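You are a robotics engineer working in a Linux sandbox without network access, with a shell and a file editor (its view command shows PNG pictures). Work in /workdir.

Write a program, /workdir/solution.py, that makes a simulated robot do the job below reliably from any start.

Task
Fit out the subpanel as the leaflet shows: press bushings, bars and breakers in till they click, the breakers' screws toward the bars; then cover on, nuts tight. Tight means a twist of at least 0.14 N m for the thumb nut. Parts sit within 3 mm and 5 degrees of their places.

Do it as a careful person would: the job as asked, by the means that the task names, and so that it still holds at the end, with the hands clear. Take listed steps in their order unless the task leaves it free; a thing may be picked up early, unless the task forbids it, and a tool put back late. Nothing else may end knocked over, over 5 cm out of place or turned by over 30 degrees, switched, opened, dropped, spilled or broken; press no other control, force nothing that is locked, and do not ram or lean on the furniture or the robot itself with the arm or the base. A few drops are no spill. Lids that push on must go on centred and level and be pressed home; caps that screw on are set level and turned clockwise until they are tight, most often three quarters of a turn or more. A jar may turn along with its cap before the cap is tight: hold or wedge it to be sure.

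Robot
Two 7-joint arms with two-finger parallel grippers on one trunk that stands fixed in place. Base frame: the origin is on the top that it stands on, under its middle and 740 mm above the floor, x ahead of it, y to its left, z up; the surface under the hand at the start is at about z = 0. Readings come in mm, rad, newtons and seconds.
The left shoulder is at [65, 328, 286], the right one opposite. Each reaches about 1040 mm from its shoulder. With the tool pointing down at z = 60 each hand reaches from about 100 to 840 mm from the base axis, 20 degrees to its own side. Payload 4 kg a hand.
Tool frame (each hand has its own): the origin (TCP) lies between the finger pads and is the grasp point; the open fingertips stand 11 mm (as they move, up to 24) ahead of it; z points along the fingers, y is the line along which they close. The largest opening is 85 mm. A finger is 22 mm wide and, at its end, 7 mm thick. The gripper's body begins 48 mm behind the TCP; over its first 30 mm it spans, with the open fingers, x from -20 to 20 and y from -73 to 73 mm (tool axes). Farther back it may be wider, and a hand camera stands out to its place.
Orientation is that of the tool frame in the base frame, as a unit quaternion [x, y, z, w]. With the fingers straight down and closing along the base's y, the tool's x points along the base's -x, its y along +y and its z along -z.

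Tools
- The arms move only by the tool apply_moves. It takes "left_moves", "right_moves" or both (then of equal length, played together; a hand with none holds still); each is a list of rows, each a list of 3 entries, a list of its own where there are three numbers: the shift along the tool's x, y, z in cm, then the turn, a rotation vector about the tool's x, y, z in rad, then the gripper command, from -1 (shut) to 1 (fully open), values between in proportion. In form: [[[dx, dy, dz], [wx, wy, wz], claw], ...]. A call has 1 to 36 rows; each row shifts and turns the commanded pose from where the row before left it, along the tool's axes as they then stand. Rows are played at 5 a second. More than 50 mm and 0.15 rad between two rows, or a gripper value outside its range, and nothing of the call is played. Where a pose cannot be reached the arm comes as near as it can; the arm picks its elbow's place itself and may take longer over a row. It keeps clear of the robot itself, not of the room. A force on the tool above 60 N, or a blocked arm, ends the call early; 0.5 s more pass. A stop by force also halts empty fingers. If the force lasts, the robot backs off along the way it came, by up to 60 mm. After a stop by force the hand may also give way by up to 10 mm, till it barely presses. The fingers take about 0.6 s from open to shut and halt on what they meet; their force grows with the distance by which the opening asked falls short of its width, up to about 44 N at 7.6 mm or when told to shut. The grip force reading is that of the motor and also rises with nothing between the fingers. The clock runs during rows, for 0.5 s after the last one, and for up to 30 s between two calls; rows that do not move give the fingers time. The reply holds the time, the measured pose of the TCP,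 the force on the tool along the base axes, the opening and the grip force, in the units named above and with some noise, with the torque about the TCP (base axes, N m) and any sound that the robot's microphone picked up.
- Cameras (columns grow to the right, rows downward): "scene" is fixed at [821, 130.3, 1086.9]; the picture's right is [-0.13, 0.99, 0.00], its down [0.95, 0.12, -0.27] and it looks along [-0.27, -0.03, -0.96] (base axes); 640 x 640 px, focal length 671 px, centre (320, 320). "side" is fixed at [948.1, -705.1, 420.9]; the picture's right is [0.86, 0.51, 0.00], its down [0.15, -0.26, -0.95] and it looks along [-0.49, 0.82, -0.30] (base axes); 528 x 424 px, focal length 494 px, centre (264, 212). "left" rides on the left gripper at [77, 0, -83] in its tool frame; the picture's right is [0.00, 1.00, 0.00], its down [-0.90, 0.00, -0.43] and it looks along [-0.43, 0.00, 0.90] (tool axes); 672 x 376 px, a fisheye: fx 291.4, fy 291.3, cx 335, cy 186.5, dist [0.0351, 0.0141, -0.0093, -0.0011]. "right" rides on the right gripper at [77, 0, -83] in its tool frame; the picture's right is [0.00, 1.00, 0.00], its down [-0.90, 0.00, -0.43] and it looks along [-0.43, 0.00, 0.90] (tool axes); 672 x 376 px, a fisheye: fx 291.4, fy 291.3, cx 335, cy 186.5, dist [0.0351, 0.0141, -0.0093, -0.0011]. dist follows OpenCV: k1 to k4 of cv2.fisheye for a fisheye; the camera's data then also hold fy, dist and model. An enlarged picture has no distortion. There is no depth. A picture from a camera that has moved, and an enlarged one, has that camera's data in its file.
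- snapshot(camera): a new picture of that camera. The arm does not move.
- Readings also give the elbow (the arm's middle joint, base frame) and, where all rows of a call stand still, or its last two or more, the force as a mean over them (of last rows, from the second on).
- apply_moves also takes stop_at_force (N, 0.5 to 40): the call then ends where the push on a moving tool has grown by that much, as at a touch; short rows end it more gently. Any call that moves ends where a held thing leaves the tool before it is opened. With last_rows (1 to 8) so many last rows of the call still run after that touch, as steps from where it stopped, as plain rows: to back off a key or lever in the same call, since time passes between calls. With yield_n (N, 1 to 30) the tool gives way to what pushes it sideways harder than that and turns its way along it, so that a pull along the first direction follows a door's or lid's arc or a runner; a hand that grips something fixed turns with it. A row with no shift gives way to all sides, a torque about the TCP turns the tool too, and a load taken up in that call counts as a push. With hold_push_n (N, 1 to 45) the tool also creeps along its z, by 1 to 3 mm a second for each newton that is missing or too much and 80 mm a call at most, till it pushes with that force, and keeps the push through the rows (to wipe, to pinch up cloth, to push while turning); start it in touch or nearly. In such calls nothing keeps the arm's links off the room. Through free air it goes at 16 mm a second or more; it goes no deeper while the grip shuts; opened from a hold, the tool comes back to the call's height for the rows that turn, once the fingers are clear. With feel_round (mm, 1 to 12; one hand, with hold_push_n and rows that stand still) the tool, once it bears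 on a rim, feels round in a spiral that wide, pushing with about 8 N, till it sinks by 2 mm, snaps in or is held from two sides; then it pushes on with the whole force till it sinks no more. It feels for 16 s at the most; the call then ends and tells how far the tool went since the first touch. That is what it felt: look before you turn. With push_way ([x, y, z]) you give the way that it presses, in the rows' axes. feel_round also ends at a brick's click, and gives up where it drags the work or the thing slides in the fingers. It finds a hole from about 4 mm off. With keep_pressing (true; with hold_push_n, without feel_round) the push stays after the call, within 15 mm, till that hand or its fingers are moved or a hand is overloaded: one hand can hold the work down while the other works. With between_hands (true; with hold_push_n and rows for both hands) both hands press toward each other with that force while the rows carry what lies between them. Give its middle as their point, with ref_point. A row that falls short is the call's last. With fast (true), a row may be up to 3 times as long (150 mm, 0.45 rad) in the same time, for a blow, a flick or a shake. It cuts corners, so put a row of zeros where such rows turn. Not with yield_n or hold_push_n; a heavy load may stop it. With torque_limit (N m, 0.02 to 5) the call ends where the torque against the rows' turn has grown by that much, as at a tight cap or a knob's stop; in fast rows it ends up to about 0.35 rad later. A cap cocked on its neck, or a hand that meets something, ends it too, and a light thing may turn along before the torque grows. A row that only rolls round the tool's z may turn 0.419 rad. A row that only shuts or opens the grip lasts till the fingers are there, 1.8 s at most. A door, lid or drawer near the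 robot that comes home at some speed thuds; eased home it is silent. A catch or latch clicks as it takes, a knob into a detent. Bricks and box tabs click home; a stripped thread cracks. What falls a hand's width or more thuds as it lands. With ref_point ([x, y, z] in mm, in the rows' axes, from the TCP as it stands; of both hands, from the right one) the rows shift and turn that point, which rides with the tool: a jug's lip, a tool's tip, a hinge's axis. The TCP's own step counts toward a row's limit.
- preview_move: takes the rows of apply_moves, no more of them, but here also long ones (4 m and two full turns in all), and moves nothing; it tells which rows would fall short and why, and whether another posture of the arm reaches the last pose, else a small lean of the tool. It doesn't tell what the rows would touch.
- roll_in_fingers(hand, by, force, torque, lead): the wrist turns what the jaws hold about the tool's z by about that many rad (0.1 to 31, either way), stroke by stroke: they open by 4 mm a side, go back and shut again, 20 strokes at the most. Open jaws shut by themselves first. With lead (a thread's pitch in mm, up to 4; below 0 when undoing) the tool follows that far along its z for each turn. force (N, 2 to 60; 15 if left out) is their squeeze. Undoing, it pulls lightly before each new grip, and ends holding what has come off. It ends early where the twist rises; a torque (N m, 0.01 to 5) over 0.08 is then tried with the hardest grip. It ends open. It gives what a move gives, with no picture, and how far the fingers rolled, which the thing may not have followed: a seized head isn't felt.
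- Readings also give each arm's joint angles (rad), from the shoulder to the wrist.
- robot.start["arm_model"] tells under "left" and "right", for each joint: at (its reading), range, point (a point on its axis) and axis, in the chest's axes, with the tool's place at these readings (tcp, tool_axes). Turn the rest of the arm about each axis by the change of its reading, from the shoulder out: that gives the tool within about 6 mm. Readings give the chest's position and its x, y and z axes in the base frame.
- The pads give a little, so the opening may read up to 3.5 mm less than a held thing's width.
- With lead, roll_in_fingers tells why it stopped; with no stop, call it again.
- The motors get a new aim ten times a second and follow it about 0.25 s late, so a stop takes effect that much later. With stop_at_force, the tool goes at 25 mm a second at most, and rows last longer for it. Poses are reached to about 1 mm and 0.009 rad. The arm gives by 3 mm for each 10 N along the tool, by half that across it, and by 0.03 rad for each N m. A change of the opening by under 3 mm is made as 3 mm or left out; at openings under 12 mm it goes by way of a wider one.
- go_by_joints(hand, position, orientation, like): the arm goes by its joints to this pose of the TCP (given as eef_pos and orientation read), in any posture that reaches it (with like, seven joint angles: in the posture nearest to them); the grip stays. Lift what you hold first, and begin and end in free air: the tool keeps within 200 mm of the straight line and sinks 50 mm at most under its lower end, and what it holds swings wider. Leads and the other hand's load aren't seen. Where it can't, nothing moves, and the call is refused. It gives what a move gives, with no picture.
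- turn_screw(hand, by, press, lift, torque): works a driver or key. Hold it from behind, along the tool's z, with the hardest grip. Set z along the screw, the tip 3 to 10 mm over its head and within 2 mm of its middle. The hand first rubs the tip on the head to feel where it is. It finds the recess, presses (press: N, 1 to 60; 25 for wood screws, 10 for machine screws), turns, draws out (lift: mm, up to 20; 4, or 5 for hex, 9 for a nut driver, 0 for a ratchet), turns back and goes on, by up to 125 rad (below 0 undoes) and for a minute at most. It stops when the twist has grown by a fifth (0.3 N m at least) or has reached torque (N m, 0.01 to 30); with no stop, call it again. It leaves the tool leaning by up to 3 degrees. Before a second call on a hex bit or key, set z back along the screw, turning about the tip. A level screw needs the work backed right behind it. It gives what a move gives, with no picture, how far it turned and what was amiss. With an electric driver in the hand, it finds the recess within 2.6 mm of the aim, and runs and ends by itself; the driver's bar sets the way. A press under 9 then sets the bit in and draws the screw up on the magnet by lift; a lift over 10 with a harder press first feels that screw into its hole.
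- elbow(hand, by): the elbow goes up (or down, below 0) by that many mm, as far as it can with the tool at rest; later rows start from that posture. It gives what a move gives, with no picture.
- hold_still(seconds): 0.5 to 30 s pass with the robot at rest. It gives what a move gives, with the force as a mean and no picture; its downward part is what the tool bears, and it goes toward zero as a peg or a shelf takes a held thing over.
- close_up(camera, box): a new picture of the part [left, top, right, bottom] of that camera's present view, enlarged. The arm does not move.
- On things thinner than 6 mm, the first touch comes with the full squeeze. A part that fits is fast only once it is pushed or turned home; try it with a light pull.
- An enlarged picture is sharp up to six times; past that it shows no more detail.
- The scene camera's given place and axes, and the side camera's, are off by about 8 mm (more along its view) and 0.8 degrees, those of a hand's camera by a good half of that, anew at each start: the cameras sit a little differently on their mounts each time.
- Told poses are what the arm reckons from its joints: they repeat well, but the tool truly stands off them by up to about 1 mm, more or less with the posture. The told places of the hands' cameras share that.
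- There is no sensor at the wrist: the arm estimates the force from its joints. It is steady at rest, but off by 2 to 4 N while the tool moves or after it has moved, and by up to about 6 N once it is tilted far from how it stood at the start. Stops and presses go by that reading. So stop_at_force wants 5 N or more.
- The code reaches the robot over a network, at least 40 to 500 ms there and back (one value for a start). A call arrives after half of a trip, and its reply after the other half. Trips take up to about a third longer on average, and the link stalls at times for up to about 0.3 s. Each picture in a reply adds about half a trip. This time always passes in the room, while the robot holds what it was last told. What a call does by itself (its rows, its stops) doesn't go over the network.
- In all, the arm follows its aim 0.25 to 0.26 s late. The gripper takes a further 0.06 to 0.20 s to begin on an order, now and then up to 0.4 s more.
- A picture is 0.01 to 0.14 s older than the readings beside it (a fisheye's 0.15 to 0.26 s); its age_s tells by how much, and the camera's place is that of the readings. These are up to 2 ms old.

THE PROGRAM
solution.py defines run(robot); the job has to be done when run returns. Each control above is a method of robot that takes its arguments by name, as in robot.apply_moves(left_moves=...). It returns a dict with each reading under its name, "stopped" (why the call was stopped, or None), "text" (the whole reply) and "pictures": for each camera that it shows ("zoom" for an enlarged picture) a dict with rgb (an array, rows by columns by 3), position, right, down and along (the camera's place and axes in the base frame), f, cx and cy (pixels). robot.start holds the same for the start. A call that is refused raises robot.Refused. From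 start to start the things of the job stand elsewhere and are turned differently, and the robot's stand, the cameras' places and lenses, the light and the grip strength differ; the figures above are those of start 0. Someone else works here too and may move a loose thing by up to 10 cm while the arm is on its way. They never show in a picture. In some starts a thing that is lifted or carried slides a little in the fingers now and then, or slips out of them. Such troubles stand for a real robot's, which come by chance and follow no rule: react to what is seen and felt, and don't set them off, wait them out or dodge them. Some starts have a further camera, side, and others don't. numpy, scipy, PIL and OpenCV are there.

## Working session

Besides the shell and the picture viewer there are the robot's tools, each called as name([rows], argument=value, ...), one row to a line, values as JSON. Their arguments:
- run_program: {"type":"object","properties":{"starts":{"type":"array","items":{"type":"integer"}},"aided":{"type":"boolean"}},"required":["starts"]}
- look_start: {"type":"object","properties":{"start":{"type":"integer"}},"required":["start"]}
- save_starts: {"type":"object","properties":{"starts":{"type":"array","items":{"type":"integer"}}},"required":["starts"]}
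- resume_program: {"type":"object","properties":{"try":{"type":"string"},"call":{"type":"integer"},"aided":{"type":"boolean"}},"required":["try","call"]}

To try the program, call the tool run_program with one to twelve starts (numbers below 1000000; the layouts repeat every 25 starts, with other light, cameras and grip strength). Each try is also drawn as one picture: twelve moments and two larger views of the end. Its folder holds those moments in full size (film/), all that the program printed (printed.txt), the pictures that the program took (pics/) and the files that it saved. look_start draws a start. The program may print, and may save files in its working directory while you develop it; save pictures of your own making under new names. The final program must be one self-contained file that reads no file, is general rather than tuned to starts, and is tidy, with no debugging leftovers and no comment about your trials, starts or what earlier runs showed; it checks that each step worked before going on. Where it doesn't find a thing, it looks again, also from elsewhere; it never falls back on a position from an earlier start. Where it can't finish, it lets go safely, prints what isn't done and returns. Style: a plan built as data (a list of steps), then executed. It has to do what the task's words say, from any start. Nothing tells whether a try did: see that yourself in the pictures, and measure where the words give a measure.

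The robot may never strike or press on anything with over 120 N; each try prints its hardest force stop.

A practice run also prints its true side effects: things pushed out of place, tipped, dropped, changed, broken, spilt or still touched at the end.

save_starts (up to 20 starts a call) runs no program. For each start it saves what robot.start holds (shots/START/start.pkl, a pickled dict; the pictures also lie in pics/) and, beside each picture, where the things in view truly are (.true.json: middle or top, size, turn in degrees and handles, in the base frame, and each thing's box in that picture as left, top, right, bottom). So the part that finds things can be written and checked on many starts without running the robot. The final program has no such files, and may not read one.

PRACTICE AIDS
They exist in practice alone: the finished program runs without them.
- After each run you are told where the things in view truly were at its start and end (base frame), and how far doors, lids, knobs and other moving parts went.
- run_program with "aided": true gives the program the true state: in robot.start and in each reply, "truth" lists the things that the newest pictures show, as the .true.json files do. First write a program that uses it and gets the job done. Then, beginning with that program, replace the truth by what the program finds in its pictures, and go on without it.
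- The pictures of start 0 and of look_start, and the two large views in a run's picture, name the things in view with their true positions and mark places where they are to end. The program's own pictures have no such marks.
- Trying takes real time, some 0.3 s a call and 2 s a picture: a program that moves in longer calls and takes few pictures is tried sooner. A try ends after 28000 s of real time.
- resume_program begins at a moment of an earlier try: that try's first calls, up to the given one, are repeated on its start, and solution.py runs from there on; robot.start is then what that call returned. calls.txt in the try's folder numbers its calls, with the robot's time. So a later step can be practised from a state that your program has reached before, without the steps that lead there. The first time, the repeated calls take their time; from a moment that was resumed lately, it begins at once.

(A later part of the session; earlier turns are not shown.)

run_program(starts=[102,104,105,106,107,112,113,115,116,117,122,124], aided=false)

```text
start 102: the program ran to its end; ended at 1514 s after 669 calls; force stops 0; side effects: none; picture: runs/027_start102/film.png
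truly, at the start (base frame, mm): subpanel cover middle [285.0, -146.0, 36.0], turned 135.0 degrees; cable bushing middle [499.0, -174.0, 22.0], turned -77.0 degrees; cable bushing middle [656.0, -1.0, 22.0], turned -36.0 degrees; cable bushing middle [410.0, -244.0, 22.0], turned -30.0 degrees; neutral terminal bar middle [743.0, 60.0, 21.0], turned -178.0 degrees; ground terminal bar middle [804.0, 169.0, 21.0], turned -161.0 degrees; double breaker middle [633.0, 294.0, 47.0], turned 45.0 degrees; grey single breaker middle [555.0, 350.0, 21.0], turned 135.0 degrees; black single breaker middle [760.0, 275.0, 21.0], turned 45.0 degrees; black single breaker middle [537.0, 198.0, 47.0], turned 45.0 degrees; white single breaker middle [599.0, 119.0, 26.0], turned 50.0 degrees; grey single breaker middle [685.0, 338.0, 21.0], turned 45.0 degrees; black single breaker middle [697.0, 193.0, 26.0], turned -111.0 degrees; thumb nut middle [549.0, -45.0, 20.0], turned -62.0 degrees; thumb nut middle [598.0, -18.0, 20.0], turned -19.0 degrees; leaflet middle [273.0, 219.0, 133.0], turned 44.0 degrees
truly, at the end (base frame, mm): subpanel cover middle [450.0, 47.0, 80.0], turned 45.0 degrees; cable bushing middle [348.0, 41.0, 24.0], turned -67.0 degrees; cable bushing middle [433.0, 126.0, 24.0], turned -24.0 degrees; cable bushing middle [391.0, 83.0, 24.0], turned -21.0 degrees; neutral terminal bar middle [477.0, -24.0, 32.0], turned 45.0 degrees; ground terminal bar middle [548.0, 47.0, 32.0], turned 45.0 degrees; double breaker middle [396.0, -8.0, 59.0], turned 45.0 degrees; grey single breaker middle [494.0, 91.0, 59.0], turned 45.0 degrees; black single breaker middle [512.0, 109.0, 59.0], turned 45.0 degrees; black single breaker middle [440.0, 37.0, 59.0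], turned 45.0 degrees; white single breaker middle [476.0, 73.0, 59.0], turned 45.0 degrees; grey single breaker middle [423.0, 19.0, 59.0], turned 45.0 degrees; black single breaker middle [458.0, 55.0, 59.0], turned 45.0 degrees; thumb nut middle [431.0, -88.0, 77.0], turned -63.0 degrees; thumb nut middle [468.0, 180.0, 77.0], turned -33.0 degrees
The subpanel is fitted out.

start 104: the program ran to its end; ended at 1540 s after 760 calls; force stops 0; side effects: none; picture: runs/027_start104/film.png
truly, at the start (base frame, mm): subpanel cover middle [455.0, -202.0, 36.0], turned 180.0 degrees; cable bushing middle [573.0, -39.0, 22.0], turned -95.0 degrees; cable bushing middle [597.0, 120.0, 22.0], turned -180.0 degrees; cable bushing middle [618.0, 32.0, 22.0], turned 64.0 degrees; neutral terminal bar middle [630.0, 336.0, 21.0], turned 169.0 degrees; ground terminal bar middle [665.0, 421.0, 7.0], turned 180.0 degrees; double breaker middle [390.0, 355.0, 47.0], turned 90.0 degrees; grey single breaker middle [419.0, 226.0, 26.0], turned 74.0 degrees; black single breaker middle [427.0, 439.0, 19.0], turned 75.0 degrees; black single breaker middle [292.0, 322.0, 21.0], turned 180.0 degrees; white single breaker middle [515.0, 220.0, 47.0], turned 90.0 degrees; grey single breaker middle [501.0, 432.0, 21.0], turned 90.0 degrees; black single breaker middle [512.0, 321.0, 26.0], turned -74.0 degrees; thumb nut middle [628.0, -30.0, 20.0], turned 2.0 degrees; thumb nut middle [610.0, 177.0, 20.0], turned 90.0 degrees; subpanel box middle [435.0, 50.0, 49.0], turned 90.0 degrees
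truly, at the end (base frame, mm): subpanel cover middle [436.0, 50.0, 80.0], turned -90.0 degrees; cable bushing middle [367.0, 35.0, 24.0], turned -82.0 degrees; cable bushing middle [367.0, -25.0, 24.0], turned 114.0 degrees; cable bushing middle [367.0, 95.0, 24.0], turned 130.0 degrees; neutral terminal bar middle [504.0, 20.0, 32.0], turned 90.0 degrees; ground terminal bar middle [504.0, 120.0, 32.0], turned 90.0 degrees; double breaker middle [435.0, -26.0, 59.0], turned 90.0 degrees; grey single breaker middle [435.0, 114.0, 59.0], turned 90.0 degrees; black single breaker middle [435.0, 63.0, 59.0], turned 90.0 degrees; black single breaker middle [435.0, 139.0, 59.0], turned 90.0 degrees; white single breaker middle [435.0, 88.0, 59.0], turned 90.0 degrees; grey single breaker middle [435.0, 12.0, 59.0], turned 90.0 degrees; black single breaker middle [435.0, 38.0, 59.0], turned 90.0 degrees; thumb nut middle [517.0, -58.0, 77.0], turned -7.0 degrees; thumb nut middle [353.0, 158.0, 77.0], turned 67.0 degrees; scrap tray middle [300.0, 495.0, 13.0], turned 90.0 degrees
60 A breaker in slot 1: the left hand shut to 0.0 mm, not on the 60 A breaker
15 A breaker in slot 5: stopped in row 4 (left hand): the held thing left the tool; the commanded pose is now the measured one
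cover: stopped in row 3 (right hand): the held thing left the tool; the commanded pose is now the measured one
The subpanel is fitted out.

start 105: the program ran to its end; ended at 1688 s after 716 calls; force stops 0; side effects: none; picture: runs/027_start105/film.png
truly, at the start (base frame, mm): subpanel cover middle [250.0, -182.0, 36.0], turned 135.0 degrees; cable bushing middle [587.0, -3.0, 22.0], turned 5.0 degrees; cable bushing middle [537.0, -149.0, 22.0], turned -65.0 degrees; cable bushing middle [529.0, -73.0, 22.0], turned -90.0 degrees; neutral terminal bar middle [743.0, 108.0, 21.0], turned -134.0 degrees; ground terminal bar middle [841.0, 112.0, 11.0], turned -89.0 degrees; double breaker middle [584.0, 266.0, 39.0], turned -39.0 degrees; grey single breaker middle [508.0, 232.0, 26.0], turned -166.0 degrees; black single breaker middle [752.0, 241.0, 12.0], turned 59.0 degrees; black single breaker middle [502.0, 163.0, 47.0], turned 45.0 degrees; white single breaker middle [648.0, 68.0, 26.0], turned 36.0 degrees; grey single breaker middle [695.0, 211.0, 26.0], turned -116.0 degrees; black single breaker middle [566.0, 168.0, 26.0], turned -70.0 degrees; thumb nut middle [475.0, -127.0, 20.0], turned 53.0 degrees; thumb nut middle [646.0, -19.0, 20.0], turned 102.0 degrees; leaflet middle [292.0, 243.0, 133.0], turned 45.0 degrees
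truly, at the end (base frame, mm): subpanel cover middle [414.0, 10.0, 80.0], turned 45.0 degrees; cable bushing middle [313.0, 6.0, 24.0], turned -6.0 degrees; cable bushing middle [356.0, 48.0, 24.0], turned -57.0 degrees; cable bushing middle [398.0, 91.0, 24.0], turned -80.0 degrees; neutral terminal bar middle [442.0, -59.0, 32.0], turned 45.0 degrees; ground terminal bar middle [513.0, 12.0, 32.0], turned 46.0 degrees; double breaker middle [360.0, -43.0, 59.0], turned 45.0 degrees; grey single breaker middle [459.0, 56.0, 59.0], turned 45.0 degrees; black single breaker middle [477.0, 74.0, 59.0], turned 45.0 degrees; black single breaker middle [405.0, 2.0, 59.0], turned 45.0 degrees; white single breaker middle [441.0, 38.0, 59.0], turned 45.0 degrees; grey single breaker middle [387.0, -16.0, 59.0], turned 45.0 degrees; black single breaker middle [423.0, 20.0, 59.0], turned 45.0 degrees; thumb nut middle [433.0, 145.0, 77.0], turned 31.0 degrees; thumb nut middle [396.0, -123.0, 77.0], turned 85.0 degrees
ground bar: stopped in row 4 (left hand): the held thing left the tool; the commanded pose is now the measured one
60 A breaker in slot 1: the left hand shut to 0.0 mm, not on the 60 A breaker
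The subpanel is fitted out.

start 106: the program ran to its end; ended at 1499 s after 572 calls; force stops 0; side effects: none; picture: runs/027_start106/film.png
truly, at the start (base frame, mm): subpanel cover middle [455.0, -202.0, 36.0], turned 180.0 degrees; cable bushing middle [610.0, -50.0, 22.0], turned 90.0 degrees; cable bushing middle [610.0, 10.0, 22.0], turned 90.0 degrees; cable bushing middle [610.0, 70.0, 22.0], turned 90.0 degrees; neutral terminal bar middle [610.0, 255.0, 25.0], turned 90.0 degrees; ground terminal bar middle [674.0, 127.0, 14.0], turned 120.0 degrees; double breaker middle [390.0, 355.0, 47.0], turned 90.0 degrees; grey single breaker middle [390.0, 275.0, 47.0], turned 90.0 degrees; black single breaker middle [528.0, 400.0, 26.0], turned 98.0 degrees; black single breaker middle [305.0, 322.0, 24.0], turned 180.0 degrees; white single breaker middle [515.0, 220.0, 47.0], turned 90.0 degrees; grey single breaker middle [426.0, 443.0, 16.0], turned 115.0 degrees; black single breaker middle [515.0, 275.0, 47.0], turned 90.0 degrees; thumb nut middle [610.0, 125.0, 20.0], turned 90.0 degrees; thumb nut middle [610.0, 177.0, 20.0], turned 90.0 degrees; subpanel box middle [435.0, 50.0, 49.0], turned 90.0 degrees
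truly, at the end (base frame, mm): subpanel cover middle [436.0, 51.0, 80.0], turned -90.0 degrees; cable bushing middle [367.0, 95.0, 24.0], turned 156.0 degrees; cable bushing middle [367.0, 35.0, 24.0], turned 17.0 degrees; cable bushing middle [367.0, -25.0, 24.0], turned 63.0 degrees; neutral terminal bar middle [504.0, 20.0, 32.0], turned 90.0 degrees; ground terminal bar middle [504.0, 120.0, 32.0], turned 90.0 degrees; double breaker middle [435.0, -26.0, 59.0], turned 90.0 degrees; grey single breaker middle [435.0, 12.0, 59.0], turned 90.0 degrees; black single breaker middle [435.0, 63.0, 59.0], turned 90.0 degrees; black single breaker middle [435.0, 139.0, 59.0], turned 90.0 degrees; white single breaker middle [435.0, 88.0, 59.0], turned 90.0 degrees; grey single breaker middle [435.0, 114.0, 59.0], turned 90.0 degrees; black single breaker middle [435.0, 38.0, 59.0], turned 90.0 degrees; thumb nut middle [518.0, -58.0, 77.0], turned 77.0 degrees; thumb nut middle [353.0, 158.0, 77.0], turned 65.0 degrees; scrap tray middle [300.0, 495.0, 13.0], turned 90.0 degrees
The subpanel is fitted out.

start 107: the program ran to its end; ended at 1345 s after 607 calls; force stops 0; side effects: none; picture: runs/027_start107/film.png
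truly, at the start (base frame, mm): subpanel cover middle [455.0, -202.0, 36.0], turned -180.0 degrees; cable bushing middle [614.0, -35.0, 22.0], turned -91.0 degrees; cable bushing middle [626.0, -151.0, 22.0], turned 177.0 degrees; cable bushing middle [632.0, 99.0, 22.0], turned 41.0 degrees; neutral terminal bar middle [610.0, 255.0, 25.0], turned 90.0 degrees; ground terminal bar middle [664.0, 254.0, 17.0], turned 156.0 degrees; double breaker middle [390.0, 355.0, 47.0], turned 90.0 degrees; grey single breaker middle [325.0, 293.0, 26.0], turned 177.0 degrees; black single breaker middle [515.0, 330.0, 47.0], turned 90.0 degrees; black single breaker middle [390.0, 220.0, 47.0], turned 90.0 degrees; white single breaker middle [515.0, 220.0, 47.0], turned 90.0 degrees; grey single breaker middle [414.0, 454.0, 18.0], turned 86.0 degrees; black single breaker middle [515.0, 275.0, 47.0], turned 90.0 degrees; thumb nut middle [579.0, 133.0, 20.0], turned 180.0 degrees; thumb nut middle [610.0, 177.0, 20.0], turned 90.0 degrees; subpanel box middle [435.0, 50.0, 49.0], turned 90.0 degrees
truly, at the end (base frame, mm): subpanel cover middle [435.0, 50.0, 80.0], turned -90.0 degrees; cable bushing middle [367.0, 95.0, 24.0], turned -25.0 degrees; cable bushing middle [367.0, 35.0, 24.0], turned -113.0 degrees; cable bushing middle [367.0, -25.0, 24.0], turned -21.0 degrees; neutral terminal bar middle [504.0, 20.0, 32.0], turned 90.0 degrees; ground terminal bar middle [504.0, 120.0, 32.0], turned 90.0 degrees; double breaker middle [435.0, -26.0, 59.0], turned 90.0 degrees; grey single breaker middle [435.0, 12.0, 59.0], turned 90.0 degrees; black single breaker middle [435.0, 37.0, 59.0], turned 90.0 degrees; black single breaker middle [435.0, 139.0, 59.0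], turned 90.0 degrees; white single breaker middle [435.0, 88.0, 59.0], turned 90.0 degrees; grey single breaker middle [435.0, 114.0, 59.0], turned 90.0 degrees; black single breaker middle [435.0, 63.0, 59.0], turned 90.0 degrees; thumb nut middle [517.0, -58.0, 77.0], turned 164.0 degrees; thumb nut middle [353.0, 158.0, 77.0], turned 69.0 degrees; scrap tray middle [300.0, 495.0, 13.0], turned 90.0 degrees
20 A breaker in slot 7: the 20 A breaker is not where it was seen
The subpanel is fitted out.

start 112: the program ran to its end; ended at 1654 s after 704 calls; force stops 0; side effects: none; picture: runs/027_start112/film.png
truly, at the start (base frame, mm): subpanel cover middle [606.0, -175.0, 36.0], turned -135.0 degrees; cable bushing middle [636.0, 28.0, 22.0], turned 108.0 degrees; cable bushing middle [566.0, 85.0, 22.0], turned 135.0 degrees; cable bushing middle [523.0, 127.0, 22.0], turned 135.0 degrees; neutral terminal bar middle [368.0, 278.0, 21.0], turned 61.0 degrees; ground terminal bar middle [277.0, 303.0, 21.0], turned 51.0 degrees; double breaker middle [149.0, 149.0, 39.0], turned -7.0 degrees; grey single breaker middle [223.0, 117.0, 47.0], turned 135.0 degrees; black single breaker middle [156.0, 279.0, 21.0], turned 135.0 degrees; black single breaker middle [239.0, 64.0, 26.0], turned -17.0 degrees; white single breaker middle [350.0, 153.0, 26.0], turned 142.0 degrees; grey single breaker middle [214.0, 330.0, 22.0], turned 135.0 degrees; black single breaker middle [219.0, 243.0, 26.0], turned -52.0 degrees; thumb nut middle [515.0, 77.0, 20.0], turned 101.0 degrees; thumb nut middle [424.0, 199.0, 20.0], turned -88.0 degrees; subpanel box middle [414.0, -11.0, 49.0], turned 135.0 degrees
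truly, at the end (base frame, mm): subpanel cover middle [414.0, -10.0, 80.0], turned -45.0 degrees; cable bushing middle [334.0, -26.0, 24.0], turned 96.0 degrees; cable bushing middle [376.0, -69.0, 24.0], turned 113.0 degrees; cable bushing middle [418.0, -111.0, 24.0], turned 48.0 degrees; neutral terminal bar middle [483.0, 18.0, 32.0], turned -45.0 degrees; ground terminal bar middle [413.0, 88.0, 32.0], turned 135.0 degrees; double breaker middle [467.0, -64.0, 59.0], turned 135.0 degrees; grey single breaker middle [440.0, -37.0, 59.0], turned 135.0 degrees; black single breaker middle [351.0, 53.0, 59.0], turned 135.0 degrees; black single breaker middle [404.0, -1.0, 59.0], turned 135.0 degrees; white single breaker middle [386.0, 17.0, 59.0], turned 135.0 degrees; grey single breaker middle [369.0, 35.0, 59.0], turned 135.0 degrees; black single breaker middle [422.0, -19.0, 59.0], turned 135.0 degrees; thumb nut middle [548.0, -28.0, 77.0], turned 82.0 degrees; thumb nut middle [279.0, 8.0, 77.0], turned -107.0 degrees
bushing 3: the left hand shut to 0.0 mm, not on the bushing
The subpanel is fitted out.

start 113: the program ran to its end; ended at 1623 s after 592 calls; force stops 0; side effects: none; picture: runs/027_start113/film.png
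truly, at the start (base frame, mm): subpanel cover middle [250.0, -182.0, 36.0], turned 135.0 degrees; cable bushing middle [437.0, -240.0, 22.0], turned -22.0 degrees; cable bushing middle [528.0, -122.0, 22.0], turned -98.0 degrees; cable bushing middle [563.0, -54.0, 22.0], turned -22.0 degrees; neutral terminal bar middle [666.0, 23.0, 21.0], turned -62.0 degrees; ground terminal bar middle [782.0, 57.0, 17.0], turned -156.0 degrees; double breaker middle [598.0, 258.0, 47.0], turned 45.0 degrees; grey single breaker middle [541.0, 202.0, 47.0], turned 45.0 degrees; black single breaker middle [659.0, 196.0, 26.0], turned -4.0 degrees; black single breaker middle [523.0, 157.0, 26.0], turned -154.0 degrees; white single breaker middle [590.0, 74.0, 47.0], turned 45.0 degrees; grey single breaker middle [686.0, 289.0, 20.0], turned 24.0 degrees; black single breaker middle [629.0, 113.0, 47.0], turned 45.0 degrees; thumb nut middle [467.0, -187.0, 20.0], turned 81.0 degrees; thumb nut middle [627.0, -23.0, 20.0], turned 45.0 degrees; leaflet middle [234.0, 180.0, 133.0], turned 42.0 degrees
truly, at the end (base frame, mm): subpanel cover middle [414.0, 10.0, 80.0], turned 45.0 degrees; cable bushing middle [356.0, 48.0, 24.0], turned -33.0 degrees; cable bushing middle [398.0, 90.0, 24.0], turned -83.0 degrees; cable bushing middle [313.0, 5.0, 24.0], turned -156.0 degrees; neutral terminal bar middle [442.0, -59.0, 32.0], turned 45.0 degrees; ground terminal bar middle [513.0, 12.0, 32.0], turned 45.0 degrees; double breaker middle [361.0, -43.0, 59.0], turned 45.0 degrees; grey single breaker middle [387.0, -16.0, 59.0], turned 45.0 degrees; black single breaker middle [477.0, 74.0, 59.0], turned 45.0 degrees; black single breaker middle [423.0, 20.0, 59.0], turned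 45.0 degrees; white single breaker middle [441.0, 38.0, 59.0], turned 45.0 degrees; grey single breaker middle [459.0, 56.0, 59.0], turned 45.0 degrees; black single breaker middle [405.0, 2.0, 59.0], turned 45.0 degrees; thumb nut middle [432.0, 145.0, 77.0], turned 66.0 degrees; thumb nut middle [396.0, -124.0, 77.0], turned 40.0 degrees
truly, parts that move: flat sample box inner wall turns from 90 (shut) to 0 (open) degrees: 0 at the start, 0 to 0 on the way, 0 at the end
The subpanel is fitted out.

start 115: the program ran to its end; ended at 1524 s after 606 calls; force stops 1, the hardest at 60 N; side effects: none; picture: runs/027_start115/film.png
truly, at the start (base frame, mm): subpanel cover middle [250.0, -182.0, 36.0], turned 135.0 degrees; cable bushing middle [449.0, -190.0, 22.0], turned 167.0 degrees; cable bushing middle [508.0, -100.0, 22.0], turned 104.0 degrees; cable bushing middle [398.0, -278.0, 22.0], turned 40.0 degrees; neutral terminal bar middle [715.0, 64.0, 21.0], turned 112.0 degrees; ground terminal bar middle [616.0, -140.0, 11.0], turned -169.0 degrees; double breaker middle [597.0, 258.0, 47.0], turned 45.0 degrees; grey single breaker middle [496.0, 300.0, 21.0], turned 135.0 degrees; black single breaker middle [649.0, 183.0, 26.0], turned -22.0 degrees; black single breaker middle [533.0, 202.0, 26.0], turned 136.0 degrees; white single breaker middle [590.0, 74.0, 47.0], turned 45.0 degrees; grey single breaker middle [710.0, 294.0, 12.0], turned 112.0 degrees; black single breaker middle [629.0, 113.0, 47.0], turned 45.0 degrees; thumb nut middle [461.0, -140.0, 20.0], turned 143.0 degrees; thumb nut middle [538.0, -54.0, 20.0], turned 35.0 degrees; leaflet middle [219.0, 191.0, 133.0], turned 40.0 degrees
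truly, at the end (base frame, mm): subpanel cover middle [413.0, 11.0, 80.0], turned 45.0 degrees; cable bushing middle [355.0, 48.0, 24.0], turned -157.0 degrees; cable bushing middle [312.0, 5.0, 24.0], turned 115.0 degrees; cable bushing middle [397.0, 91.0, 24.0], turned 54.0 degrees; neutral terminal bar middle [442.0, -59.0, 32.0], turned 46.0 degrees; ground terminal bar middle [512.0, 12.0, 32.0], turned -135.0 degrees; double breaker middle [360.0, -43.0, 59.0], turned 45.0 degrees; grey single breaker middle [387.0, -16.0, 59.0], turned 45.0 degrees; black single breaker middle [422.0, 20.0, 59.0], turned 45.0 degrees; black single breaker middle [476.0, 74.0, 59.0], turned 46.0 degrees; white single breaker middle [440.0, 38.0, 59.0], turned 46.0 degrees; grey single breaker middle [458.0, 56.0, 59.0], turned 45.0 degrees; black single breaker middle [405.0, 2.0, 59.0], turned 45.0 degrees; thumb nut middle [431.0, 145.0, 77.0], turned 124.0 degrees; thumb nut middle [396.0, -124.0, 77.0], turned 27.0 degrees
20 A breaker in slot 3: the 20 A breaker is not where it was seen
The subpanel is fitted out.

start 116: the program did not end by itself; ended at 12246 s after 2297 calls; force stops 0; side effects: none; picture: runs/027_start116/film.png
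truly, at the start (base frame, mm): subpanel cover middle [250.0, -182.0, 36.0], turned 135.0 degrees; cable bushing middle [459.0, -156.0, 22.0], turned 177.0 degrees; cable bushing middle [523.0, -144.0, 22.0], turned 81.0 degrees; cable bushing middle [458.0, -225.0, 22.0], turned 150.0 degrees; neutral terminal bar middle [676.0, 65.0, 21.0], turned -133.0 degrees; ground terminal bar middle [791.0, 199.0, 7.0], turned -37.0 degrees; double breaker middle [597.0, 258.0, 47.0], turned 45.0 degrees; grey single breaker middle [516.0, 313.0, 22.0], turned 135.0 degrees; black single breaker middle [632.0, 164.0, 26.0], turned -38.0 degrees; black single breaker middle [534.0, 152.0, 26.0], turned 177.0 degrees; white single breaker middle [590.0, 74.0, 47.0], turned 45.0 degrees; grey single breaker middle [707.0, 191.0, 47.0], turned 45.0 degrees; black single breaker middle [703.0, 295.0, 12.0], turned 37.0 degrees; thumb nut middle [632.0, -44.0, 20.0], turned -114.0 degrees; thumb nut middle [712.0, 31.0, 20.0], turned 12.0 degrees; leaflet middle [240.0, 195.0, 133.0], turned 46.0 degrees
truly, at the end (base frame, mm): subpanel cover middle [250.0, -182.0, 36.0], turned 135.0 degrees; cable bushing middle [313.0, 6.0, 24.0], turned -172.0 degrees; cable bushing middle [398.0, 91.0, 24.0], turned 92.0 degrees; cable bushing middle [355.0, 48.0, 24.0], turned -149.0 degrees; neutral terminal bar middle [442.0, -59.0, 32.0], turned -135.0 degrees; ground terminal bar middle [512.0, 12.0, 32.0], turned 45.0 degrees; double breaker middle [360.0, -43.0, 59.0], turned 45.0 degrees; grey single breaker middle [459.0, 56.0, 59.0], turned 45.0 degrees; black single breaker middle [423.0, 20.0, 59.0], turned 45.0 degrees; black single breaker middle [421.0, 107.0, 58.0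], turned 104.0 degrees; white single breaker middle [441.0, 38.0, 59.0], turned 45.0 degrees; grey single breaker middle [387.0, -16.0, 59.0], turned 45.0 degrees; black single breaker middle [405.0, 2.0, 59.0], turned 45.0 degrees; thumb nut middle [632.0, -44.0, 20.0], turned -114.0 degrees; thumb nut middle [712.0, 31.0, 20.0], turned 12.0 degrees
truly, parts that move: flat sample box inner wall turns from 90 (shut) to 0 (open) degrees: 0 at the start, 0 to 0 on the way, 0 at the end
bushing 1: the right hand shut to 0.0 mm, not on the bushing
neutral bar: stopped in row 4 (right hand): the held thing left the tool; the commanded pose is now the measured one
20 A breaker in slot 7: stopped in row 5 (left hand): the held thing left the tool; the commanded pose is now the measured one
20 A breaker in slot 7: stopped in row 5 (left hand): the held thing left the tool; the commanded pose is now the measured one
20 A breaker in slot 7: the left hand did not get to the 20 A breaker: stopped in row 7 (left hand): the force on the tool changed by as much as was asked; the commanded pose now lies on the row's line, as far along as the tool got
20 A breaker in slot 7: stopped in row 5 (left hand): the held thing left the tool; the commanded pose is now the measured one
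15 A breaker in slot 8: stopped in row 8 (right hand): the held thing left the tool; the commanded pose is now the measured one
15 A breaker in slot 8: no 15 A breaker can be taken
15 A breaker in slot 8: the left hand did not get to the 15 A breaker: stopped in row 6 (left hand): the force on the tool changed by as much as was asked; the commanded pose now lies on the row's line, as far along as the tool got
15 A breaker in slot 8: no 15 A breaker can be taken
15 A breaker in slot 8: the 15 A breaker is not where it was seen
15 A breaker in slot 8: the 15 A breaker is not where it was seen
15 A breaker in slot 8: the 15 A breaker is not where it was seen
15 A breaker in slot 8: the 15 A breaker is not where it was seen
15 A breaker in slot 8: no 15 A breaker can be taken
15 A breaker in slot 8: no 15 A breaker can be taken
15 A breaker in slot 8: the 15 A breaker is not where it was seen

start 117: the program ran to its end; ended at 1093 s after 338 calls; force stops 0; side effects: none; picture: runs/027_start117/film.png
truly, at the start (base frame, mm): subpanel cover middle [250.0, -182.0, 36.0], turned 135.0 degrees; cable bushing middle [618.0, -20.0, 22.0], turned 85.0 degrees; cable bushing middle [540.0, -88.0, 22.0], turned -152.0 degrees; cable bushing middle [442.0, -223.0, 22.0], turned 152.0 degrees; neutral terminal bar middle [703.0, 116.0, 21.0], turned -40.0 degrees; ground terminal bar middle [777.0, 74.0, 21.0], turned 43.0 degrees; double breaker middle [597.0, 258.0, 47.0], turned 45.0 degrees; grey single breaker middle [521.0, 301.0, 23.0], turned 135.0 degrees; black single breaker middle [721.0, 192.0, 26.0], turned 39.0 degrees; black single breaker middle [514.0, 176.0, 26.0], turned -140.0 degrees; white single breaker middle [590.0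, 74.0, 47.0], turned 45.0 degrees; grey single breaker middle [677.0, 281.0, 20.0], turned 45.0 degrees; black single breaker middle [629.0, 113.0, 47.0], turned 45.0 degrees; thumb nut middle [494.0, -157.0, 20.0], turned 137.0 degrees; thumb nut middle [449.0, -139.0, 20.0], turned 66.0 degrees; leaflet middle [233.0, 173.0, 133.0], turned 43.0 degrees
truly, at the end (base frame, mm): subpanel cover middle [250.0, -182.0, 36.0], turned 135.0 degrees; cable bushing middle [398.0, 91.0, 24.0], turned 104.0 degrees; cable bushing middle [313.0, 6.0, 24.0], turned -157.0 degrees; cable bushing middle [355.0, 48.0, 24.0], turned 167.0 degrees; neutral terminal bar middle [703.0, 116.0, 21.0], turned -40.0 degrees; ground terminal bar middle [777.0, 74.0, 21.0], turned 42.0 degrees; double breaker middle [597.0, 258.0, 47.0], turned 45.0 degrees; grey single breaker middle [520.0, 301.0, 23.0], turned 135.0 degrees; black single breaker middle [721.0, 193.0, 26.0], turned 39.0 degrees; black single breaker middle [514.0, 176.0, 26.0], turned -140.0 degrees; white single breaker middle [590.0, 75.0, 47.0], turned 45.0 degrees; grey single breaker middle [678.0, 281.0, 20.0], turned 45.0 degrees; black single breaker middle [629.0, 113.0, 47.0], turned 45.0 degrees; thumb nut middle [494.0, -157.0, 20.0], turned 137.0 degrees; thumb nut middle [449.0, -139.0, 20.0], turned 66.0 degrees
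neutral bar: no neutral bar can be taken
neutral bar: no neutral bar can be taken
neutral bar: no neutral bar can be taken
neutral bar: no neutral bar can be taken
neutral bar: no neutral bar can be taken
neutral bar: no neutral bar can be taken
neutral bar: no neutral bar can be taken
neutral bar: no neutral bar can be taken
neutral bar: no neutral bar can be taken
neutral bar: no neutral bar can be taken
neutral bar: no neutral bar can be taken
neutral bar: no neutral bar can be taken
Not done: neutral bar, ground bar, 60 A breaker in slot 1, 20 A breaker in slot 3, 15 A breaker in slot 4, 15 A breaker in slot 5, 30 A breaker in slot 6, 20 A breaker in slot 7, 15 A breaker in slot 8, cover, thumb nut 1, thumb nut 2

start 122: the program ran to its end; ended at 1393 s after 591 calls; force stops 0; side effects: none; picture: runs/027_start122/film.png
truly, at the start (base frame, mm): subpanel cover middle [250.0, -182.0, 36.0], turned 135.0 degrees; cable bushing middle [438.0, -226.0, 22.0], turned -49.0 degrees; cable bushing middle [402.0, -263.0, 22.0], turned -171.0 degrees; cable bushing middle [516.0, -127.0, 22.0], turned 62.0 degrees; neutral terminal bar middle [714.0, 39.0, 21.0], turned 14.0 degrees; ground terminal bar middle [808.0, 70.0, 7.0], turned 32.0 degrees; double breaker middle [598.0, 258.0, 47.0], turned 45.0 degrees; grey single breaker middle [541.0, 202.0, 47.0], turned 45.0 degrees; black single breaker middle [677.0, 296.0, 16.0], turned 38.0 degrees; black single breaker middle [502.0, 163.0, 47.0], turned 45.0 degrees; white single breaker middle [590.0, 74.0, 47.0], turned 45.0 degrees; grey single breaker middle [648.0, 181.0, 26.0], turned -135.0 degrees; black single breaker middle [629.0, 113.0, 47.0], turned 45.0 degrees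; thumb nut middle [687.0, 107.0, 20.0], turned -138.0 degrees; thumb nut middle [556.0, -33.0, 20.0], turned -49.0 degrees; leaflet middle [296.0, 246.0, 133.0], turned 45.0 degrees
truly, at the end (base frame, mm): subpanel cover middle [414.0, 9.0, 80.0], turned 45.0 degrees; cable bushing middle [355.0, 47.0, 24.0], turned -27.0 degrees; cable bushing middle [398.0, 90.0, 24.0], turned -158.0 degrees; cable bushing middle [312.0, 5.0, 24.0], turned 69.0 degrees; neutral terminal bar middle [441.0, -61.0, 32.0], turned 45.0 degrees; ground terminal bar middle [512.0, 10.0, 32.0], turned 45.0 degrees; double breaker middle [359.0, -44.0, 59.0], turned 45.0 degrees; grey single breaker middle [386.0, -17.0, 59.0], turned 45.0 degrees; black single breaker middle [477.0, 72.0, 59.0], turned 45.0 degrees; black single breaker middle [405.0, 1.0, 59.0], turned 45.0 degrees; white single breaker middle [441.0, 36.0, 59.0], turned 45.0 degrees; grey single breaker middle [459.0, 54.0, 59.0], turned 45.0 degrees; black single breaker middle [423.0, 19.0, 59.0], turned 45.0 degrees; thumb nut middle [432.0, 144.0, 77.0], turned -151.0 degrees; thumb nut middle [395.0, -125.0, 77.0], turned -69.0 degrees
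truly, parts that move: flat sample box right side turns from 90 (shut) to 0 (open) degrees: 0 at the start, 0 to 0 on the way, 0 at the end
The subpanel is fitted out.

start 124: the program ran to its end; ended at 1444 s after 598 calls; force stops 0; side effects: none; picture: runs/027_start124/film.png
truly, at the start (base frame, mm): subpanel cover middle [455.0, -302.0, 36.0], turned -180.0 degrees; cable bushing middle [628.0, -205.0, 22.0], turned 142.0 degrees; cable bushing middle [569.0, -83.0, 22.0], turned -128.0 degrees; cable bushing middle [610.0, -30.0, 22.0], turned 90.0 degrees; neutral terminal bar middle [632.0, 163.0, 21.0], turned 17.0 degrees; ground terminal bar middle [666.0, 241.0, 7.0], turned 90.0 degrees; double breaker middle [390.0, 255.0, 47.0], turned 90.0 degrees; grey single breaker middle [390.0, 175.0, 47.0], turned 90.0 degrees; black single breaker middle [426.0, 353.0, 18.0], turned 63.0 degrees; black single breaker middle [390.0, 120.0, 47.0], turned 90.0 degrees; white single breaker middle [515.0, 120.0, 47.0], turned 90.0 degrees; grey single breaker middle [535.0, 344.0, 12.0], turned 131.0 degrees; black single breaker middle [515.0, 175.0, 47.0], turned 90.0 degrees; thumb nut middle [576.0, 102.0, 20.0], turned -97.0 degrees; thumb nut middle [570.0, 219.0, 20.0], turned -166.0 degrees; subpanel box middle [435.0, -50.0, 49.0], turned 90.0 degrees
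truly, at the end (base frame, mm): subpanel cover middle [435.0, -50.0, 80.0], turned 90.0 degrees; cable bushing middle [368.0, -5.0, 24.0], turned -158.0 degrees; cable bushing middle [368.0, -65.0, 24.0], turned -124.0 degrees; cable bushing middle [368.0, -125.0, 24.0], turned 22.0 degrees; neutral terminal bar middle [505.0, -79.0, 32.0], turned -90.0 degrees; ground terminal bar middle [505.0, 21.0, 32.0], turned 90.0 degrees; double breaker middle [436.0, -126.0, 59.0], turned 90.0 degrees; grey single breaker middle [436.0, -88.0, 59.0], turned 90.0 degrees; black single breaker middle [436.0, 39.0, 59.0], turned 90.0 degrees; black single breaker middle [436.0, -37.0, 59.0], turned 90.0 degrees; white single breaker middle [436.0, -12.0, 59.0], turned 90.0 degrees; grey single breaker middle [436.0, 14.0, 59.0], turned 90.0 degrees; black single breaker middle [436.0, -62.0, 59.0], turned 90.0 degrees; thumb nut middle [518.0, -157.0, 77.0], turned -117.0 degrees; thumb nut middle [353.0, 58.0, 77.0], turned 171.0 degrees
The subpanel is fitted out.
```

```bash
cd /workdir
ls -l --time-style=full-iso runs/027_start*/printed.txt runs/027_start*/calls.txt | awk '{print $6,$7,$9}' | grep calls; ls runs/027_start117 runs/027_start116; ls runs/027_start117/pics | wc -l; head -5 runs/027_start117/calls.txt | cut -c1-300
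```

```text
1970-01-01 00:00:00.000000000 runs/027_start102/calls.txt
1970-01-01 00:00:00.000000000 runs/027_start104/calls.txt
1970-01-01 00:00:00.000000000 runs/027_start105/calls.txt
1970-01-01 00:00:00.000000000 runs/027_start106/calls.txt
1970-01-01 00:00:00.000000000 runs/027_start107/calls.txt
1970-01-01 00:00:00.000000000 runs/027_start112/calls.txt
1970-01-01 00:00:00.000000000 runs/027_start113/calls.txt
1970-01-01 00:00:00.000000000 runs/027_start115/calls.txt
1970-01-01 00:00:00.000000000 runs/027_start116/calls.txt
1970-01-01 00:00:00.000000000 runs/027_start117/calls.txt
1970-01-01 00:00:00.000000000 runs/027_start122/calls.txt
1970-01-01 00:00:00.000000000 runs/027_start124/calls.txt
runs/027_start116:
calls.txt
film
film.png
pics
printed.txt
solution.py

runs/027_start117:
calls.txt
film
film.png
pics
printed.txt
solution.py
374
1 1.6 s apply_moves
2 9.7 s apply_moves
3 11.3 s apply_moves
4 13.6 s elbow
5 20.6 s apply_moves
```

View /workdir/runs/027_start117/film.png

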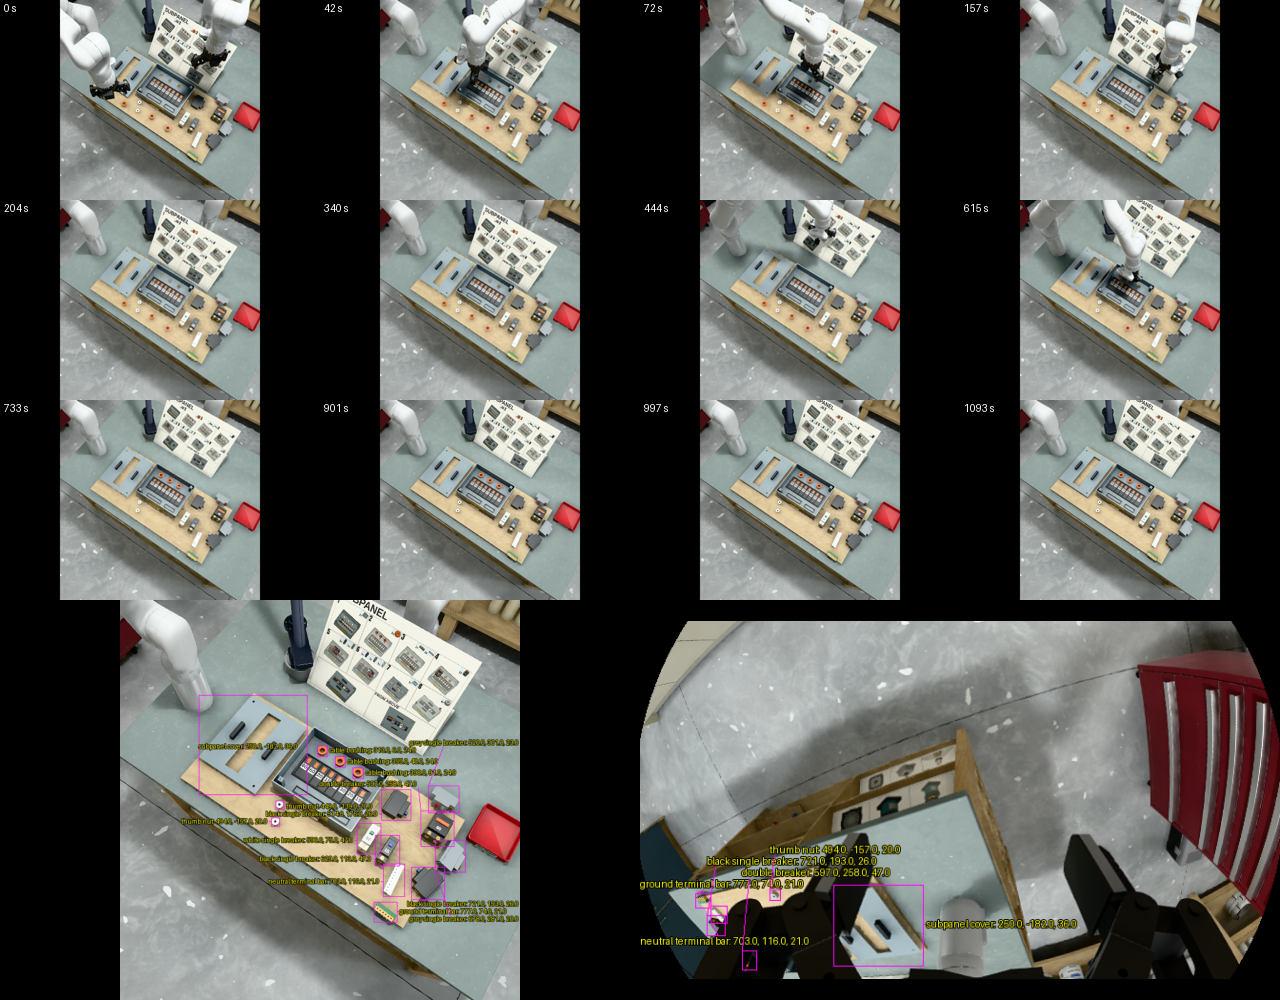

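```bash
cd /workdir/dev; cat src/h_planning.py
```

```text
# ---------------------------------------------------------------- choosing grips

LOOK_BACK, HOVER, STANDOFF, STEEPEST = 90.0, 70.0, 50.0, 48 * DEG
MEETING_PLACES = ((0, 230, -70), (0.2, 230, 30), (0.3, -240, -40), (0.6, 60, -160), (0.7, -80, -160), (2, 0, 0))
EYE, PAD = (77, 0, -83), np.array(list(product(range(-10, 11, 2), [0], range(-21, 0, 2))))


@dataclass(eq=False)
class Grip:
    """The tool's frame in the frame of the part that it holds."""
    kind: Kind
    frame: np.ndarray
    width: float
    seats: bool
    cost: float = 0.0
    measured: bool = False

    def hand(self, tool, wider=0.0):
        return hand_shape(round(min(85, self.width + wider), 1)).blocks(tool)

    def part(self, tool):
        return Part(self.kind, tool @ inverse(self.frame))

    def body(self, tool):
        return np.r_[self.hand(tool), self.part(tool).blocks]


@lru_cache(None)
def grips(kind):
    """Every way to take a part of this kind with enough of the pads, without touching it elsewhere."""
    found, solid = [], kind.shape.blocks(np.eye(4))
    for clamp, step, side, back in product(kind.clamps, range(24), (1, -1), (0, 2.5, 5)):
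        approach = turn(clamp.axis * step * 15 * DEG) @ (X if clamp.axis[2] else -Z)
        place = clamp.centre + approach * (clamp.depth - back - fingertip(clamp.width))
        frame = pose(place, np.c_[np.cross(side * clamp.axis, approach), side * clamp.axis, approach])
        cost = clamp.cost + 0.4 * back + 0.3 * min(step % 6, -step % 6) + 0.12 * abs(clamp.centre[0]) * clamp.seats
        grip = Grip(kind, frame, clamp.width, clamp.seats, cost)
        pad = carry(frame, PAD + (0, side * (clamp.width / 2 - 1.2), fingertip(clamp.width)))
        touched = (outside(pad, solid).max(2) < 0).any(0).mean()
        if back <= clamp.depth + 1 and touched > 0.05 and distances(grip.hand(frame, 2), solid, 1).min() > -0.3:
            found.append(grip)
    return found


@dataclass(eq=False)
class Move:
    """Where a hand is to go with a grip, and how wide it opens there."""
    cost: float
    hand: str
    tool: np.ndarray
    grip: Grip
    wider: float = 0.0
    part: Part = None
    taker: Grip = None

    @property
    def opening(self):
        return min(85.0, self.grip.width + self.wider)


def cheapest(options, judge, enough, limit=np.inf):
    """The best of the first `enough` feasible moves; an option is a least cost and the judge's arguments."""
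    moves = []
    for least, *arguments in sorted(options, key=lambda option: option[0]):
        if least >= limit or len(moves) == enough:
            break
        move = judge(*arguments)
        if move:
            move.cost += least
            moves.append(move)
            limit = min(limit, move.cost)
    return min(moves, key=lambda move: move.cost, default=None)


@lru_cache(None)
def takers(grip):
    """The seating grips that another hand can take while this one holds, each with its cost."""
    holding, found = grip.hand(grip.frame), []
    given = np.concatenate([holding] + [grip.hand(backed(grip.frame, back), 12) for back in (0, 25)])
    for taker in grips(grip.kind):
        if taker.seats and taker.frame[2, 2] < -0.9 and taker.frame[:3, 2] @ grip.frame[:3, 2] < 0.55:
            room = distances(given, taker.hand(taker.frame), 10).min()
            for back in (0, 25, STANDOFF):
                if room > 2.5:
                    room = min(room, distances(holding, taker.hand(backed(taker.frame, back), 14), 10).min())
            if room > 2.5:
                found.append((taker.cost + 6 * tilt_of(taker.frame) + tightness(room, 10), taker))
    return found


def tightness(room, wanted):
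    return 3 * max(0.0, 1 - room / wanted) ** 2


def hidden(points, tool, screens):
    """The share of the points that the camera on the tool cannot see."""
    return np.any([shape.hides(frame, carry(tool, EYE), points) for shape, frame, _ in screens], 0).mean()


class Planner:
    """Plans how a part gets to its seat, for the bench as it now stands.  `failures` are tool frames to avoid."""

    def __init__(self, rig, world, step, failures, without=None):
        self.rig, self.world, self.step, self.failures = rig, world, step, failures
        self.obstacles, self.seat = world.obstacles(without), world.panel @ step.seat
        self.seating, self.handing, self.setting_down, self.free_spots = (
            lru_cache(None)(method) for method in (self.seating, self.handing, self.setting_down, self.free_spots))

    def strain(self, hand, *tools):
        """The cost of the arm's postures for these frames, the first of which is where it works."""
        arm, slack, room = self.rig.arms[hand], 1.0, 30.0
        for tool in tools:
            angles = arm.posture(tool)
            if angles is None:
                return None
            slack, room = min(slack, arm.slack(angles)), min(room, arm.room(angles, self.obstacles))
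            if slack < 0.12 or room < 6:
                return None
        gaps = [gap(tools[0], tool) for tool in self.failures]
        failed = sum(distance < 15 and angle < 0.4 for distance, angle in gaps)
        return tightness(slack, 0.6) + 2 * tightness(room, 30) + 3 * failed ** 2

    def detour(self, hand, tool):
        distance, angle = gap(self.rig.tool(hand), tool)
        return 0.001 * distance + 0.15 * angle + 0.6 * (distance > 130 or angle > 0.2)

    def looking(self, place):
        """The move that shows the place to a hand's camera, or None."""
        ring, screens = place + circle(0, 0, 22, 0, 8), self.world.screens()

        def judge(hand, tool):
            strain = self.strain(hand, tool, shifted(tool, Z * 40))
            if strain is None or distances(hand_shape(85).blocks(tool), self.obstacles).min() < 30:
                return None
            return Move(strain + 3 * hidden(ring, tool, screens), hand, tool, None)

        options = []
        for hand, yaw, lean, distance in product(HANDS, range(0, 360, 30), (0, -20, 20), (240, 320)):
            tool = self.world.cameras.aim(hand, place, distance, yaw * DEG, lean * DEG)
            options.append((self.detour(hand, tool) + abs(lean) / 40 + distance / 160, hand, tool))
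        return cheapest(options, judge, 20)

    def lowering(self, hand, grip, tool, least):
        """The move that brings a held part straight down to the tool's frame and lets it go, or None."""
        for wider in (10, 6):
            stations = [grip.hand(shifted(tool, Z * up), more) for up in (0, 15, 35) for more in (0, wider)]
            room = distances(np.concatenate(stations), self.obstacles, 4).min()
            if room > (1.5 if wider > 6 else least):
                strain = self.strain(hand, tool, shifted(tool, Z * HOVER))
                return None if strain is None else Move(strain + tightness(room, 4), hand, tool, grip, wider)
        return None

    def seating(self, hand, grip):
        if not grip.seats or grip.kind is not self.step.kind or tilt_of(grip.frame) > self.step.steepest:
            return None
        tools = [self.seat @ same @ grip.frame for same in grip.kind.symmetries]
        return cheapest([(6 * tilt_of(tool) + self.detour(hand, tool), tool) for tool in tools],
                        lambda tool: self.lowering(hand, grip, tool, -2.0 if grip.measured else 0.5), 6)

    def retaking(self):
        """The move that would grip a part which lies on the seat, or None."""
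        options = [(grip.cost + 6 * tilt_of(grip.frame), hand, grip)
                   for hand, grip in product(HANDS, grips(self.step.kind))]
        return cheapest(options, self.seating, 8)

    def handing(self, hand, grip):
        """The move that offers the part to the other hand, which can then seat it; or None."""
        def judge(taker):
            seating = self.seating(OTHER[hand], taker)
            move = self.meeting(hand, grip, taker) if seating else None
            if move:
                move.cost += seating.cost - 6 * tilt_of(taker.frame)
            return move

        return cheapest(takers(grip), judge, 4) if grip.kind is self.step.kind else None

    def meeting(self, hand, grip, taker):
        """Where two hands with these grips can meet, low over the board and beside the panel."""
        across = unit(grip.frame[:3, 2] - taker.frame[:3, 2])
        down = unit(grip.frame[:3, 2] + taker.frame[:3, 2] + 1e-3 * np.cross(across, taker.frame[:3, 1]))
        down = unit(down - across * (down @ across))

        def judge(place, yaw):
            way = turn(Z * yaw) @ Y * -SIDE[hand]
            frame = pose(place, np.c_[-Z, way, np.cross(-Z, way)] @ np.c_[down, across, np.cross(down, across)].T)
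            giver, receiver = (frame @ pose(-grip.kind.shape.middle) @ each.frame for each in (grip, taker))
            if distances(np.r_[grip.body(giver), taker.hand(receiver, 14)], self.obstacles, 20).min() < 20:
                return None
            strains = (self.strain(hand, giver, backed(giver, 70)),
                       self.strain(OTHER[hand], receiver, backed(receiver, STANDOFF)))
            return None if None in strains else Move(sum(strains), hand, giver, grip, 12, taker=taker)

        options = [(cost + rise / 100 + abs(yaw), carry(self.world.bench, (x, y, 120 + rise)), yaw)
                   for rise, (cost, x, y), yaw in product((0, 50), MEETING_PLACES, (0, -0.45, 0.45))]
        return cheapest(options, judge, 3, 3.0)

    def free_spots(self, kind):
        """Places on the board with room all round and within easy reach, each with its cost."""
        spots = np.array(list(product(np.arange(-310, 311, 20), np.arange(-170, 71, 20), [0])), float)
        spots, half = carry(self.world.bench, spots), 0.75 * kind.shape.radius
        cubes = np.c_[spots + Z * 35, np.tile([half, half, 30, *self.world.bench[:3, :3].ravel()], (len(spots), 1))]
        rooms = distances(cubes, self.obstacles[len(BENCH.boxes) - len(CLEATS):], 45)
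        reaches = np.min([np.linalg.norm((spots - arm.shoulder)[:, :2], axis=1) for arm in self.rig.arms.values()], 0)
        costs = [tightness(room, 40) + max(0, abs(reach - 480) - 110) / 30 for room, reach in zip(rooms, reaches)]
        chosen = []
        for k in np.argsort(costs):
            if rooms[k] > 4 and all(np.linalg.norm(spots[k] - spot) > 70 for _, spot in chosen):
                chosen.append((costs[k], spots[k]))
        return chosen[:8]

    def setting_down(self, hand, grip, anyhow=False):
        """The move that lays the part on a free spot, or None.

        It is set upright if the grip allows; else it is laid across the arm, where a leaning hand gets at it best.
        The cover goes back onto its rails.  With `anyhow` the part may at last be let go a little high, or tilted.
        """
        kind, options = grip.kind, []
        rests = [(5 * (1 - rest[2, 2]), rest) for rest, _ in kind.rests]
        for way in (0 * Z, X, Y, -X, -Y) * anyhow:
            rest = turn(way * 40 * DEG) @ FINGERS_DOWN @ grip.frame[:3, :3].T
            rests.append((35 + np.ptp(kind.shape.corners @ rest[2]) / 4, rest))
        if kind is COVER:
            tools = [self.world.bench @ COVER_REST @ same @ grip.frame for same in kind.symmetries]
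            options = [(self.detour(hand, tool), tool) for tool in tools]
        for (least, rest), (cost, spot) in product(rests, self.free_spots(kind) if kind.small else ()):
            outward = unit((spot - self.rig.arms[hand].shoulder) * [1, 1, 0])
            for frame in turned_about(kind.shape, rest, spot + Z * 3, 30 * DEG):
                tool, lying = frame @ grip.frame, least + 2 * abs(frame[:3, 2] @ outward)
                if tilt_of(tool) < STEEPEST:
                    options.append((cost + lying + tilt_of(tool) + self.detour(hand, tool), tool))
        options += [(cost + 20, shifted(tool, Z * 12)) for cost, tool in options * anyhow]
        return cheapest(options, lambda tool: self.lowering(hand, grip, tool, 1.0), 3)

    def sequels(self, grip):
        """The ways to go on from a grip, each with its least cost."""
        if grip.kind is not self.step.kind:
            return [(0, self.setting_down)]
        tilt = tilt_of(grip.frame)
        ways = [(16 + 6 * (tilt > STEEPEST), self.setting_down), (4, self.handing)]
        return ways + [(2 * tilt, self.seating)] * bool(grip.seats and tilt <= self.step.steepest)

    def picking(self, parts, hands=HANDS):
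        """The best move to take one of the parts, or None."""
        around = {part: self.world.obstacles(part) for part in parts}
        screens = {part: self.world.screens(part) for part in parts}

        @lru_cache(None)
        def access(part, grip, same):
            """The cost of getting the fingers to the grip and how much wider they open for it; or None."""
            tool = part.frame @ part.kind.aliases[same] @ grip.frame
            if distances(grip.hand(tool, 9), around[part], 1).min() < 0.7:
                return None
            rooms = {}
            for wider in (16, 9):
                stations = [grip.hand(backed(tool, back), wider) for back in (0, 18, 45, LOOK_BACK)]
                rooms[wider] = distances(np.concatenate([grip.hand(tool), *stations]), around[part], 5).min()
            cost, wider = min((tightness(room, 5) + (wider < 16), wider) for wider, room in rooms.items())
            cost += 3 * hidden(part.corners + Z * 3, backed(tool, LOOK_BACK), screens[part])
            return (cost, wider) if rooms[wider] > 0.7 else None

        def judge(part, grip, same, hand, tool, sequel):
            way_in = access(part, grip, same)
            strain = way_in and self.strain(hand, tool, backed(tool, LOOK_BACK), shifted(tool, Z * 80))
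            after = None if strain is None else sequel(hand, grip)
            return after and Move(way_in[0] + strain + after.cost, hand, tool, grip, way_in[1], part)

        options = []
        for part in parts:
            for same, grip in product(range(len(part.kind.aliases)), grips(part.kind)):
                tool = part.frame @ part.kind.aliases[same] @ grip.frame
                if tilt_of(tool) < STEEPEST:
                    cost = grip.cost + 2 * tilt_of(tool) + 8 * max(0, 0.55 - part.score)
                    options += [(cost + least + self.detour(hand, tool), part, grip, same, hand, tool, sequel)
                                for hand, (least, sequel) in product(hands, self.sequels(grip))]
        return cheapest(options, judge, 60)

    def next_pick(self):
        """The move to take a part for the step, one that has dropped into the panel first, or else one in its way."""
        seats = [self.world.panel @ step.seat for step in PLAN if step.kind is self.step.kind and step is not self.step]
        wanted = [part for part in self.world.loose
                  if part.kind is self.step.kind and not any(part.lies_on(seat, 7) for seat in seats)]
        strays = [part for part in wanted if self.world.over_panel(part.corners).any()]
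        nearby = [part for part in self.world.loose if part.kind.clamps and part.kind.small and part not in wanted
                  and not self.world.over_panel(part.middle) and any(part.distance(other) < 25 for other in wanted)]
        return self.picking(strays) or self.picking(wanted) or self.picking(nearby)
```

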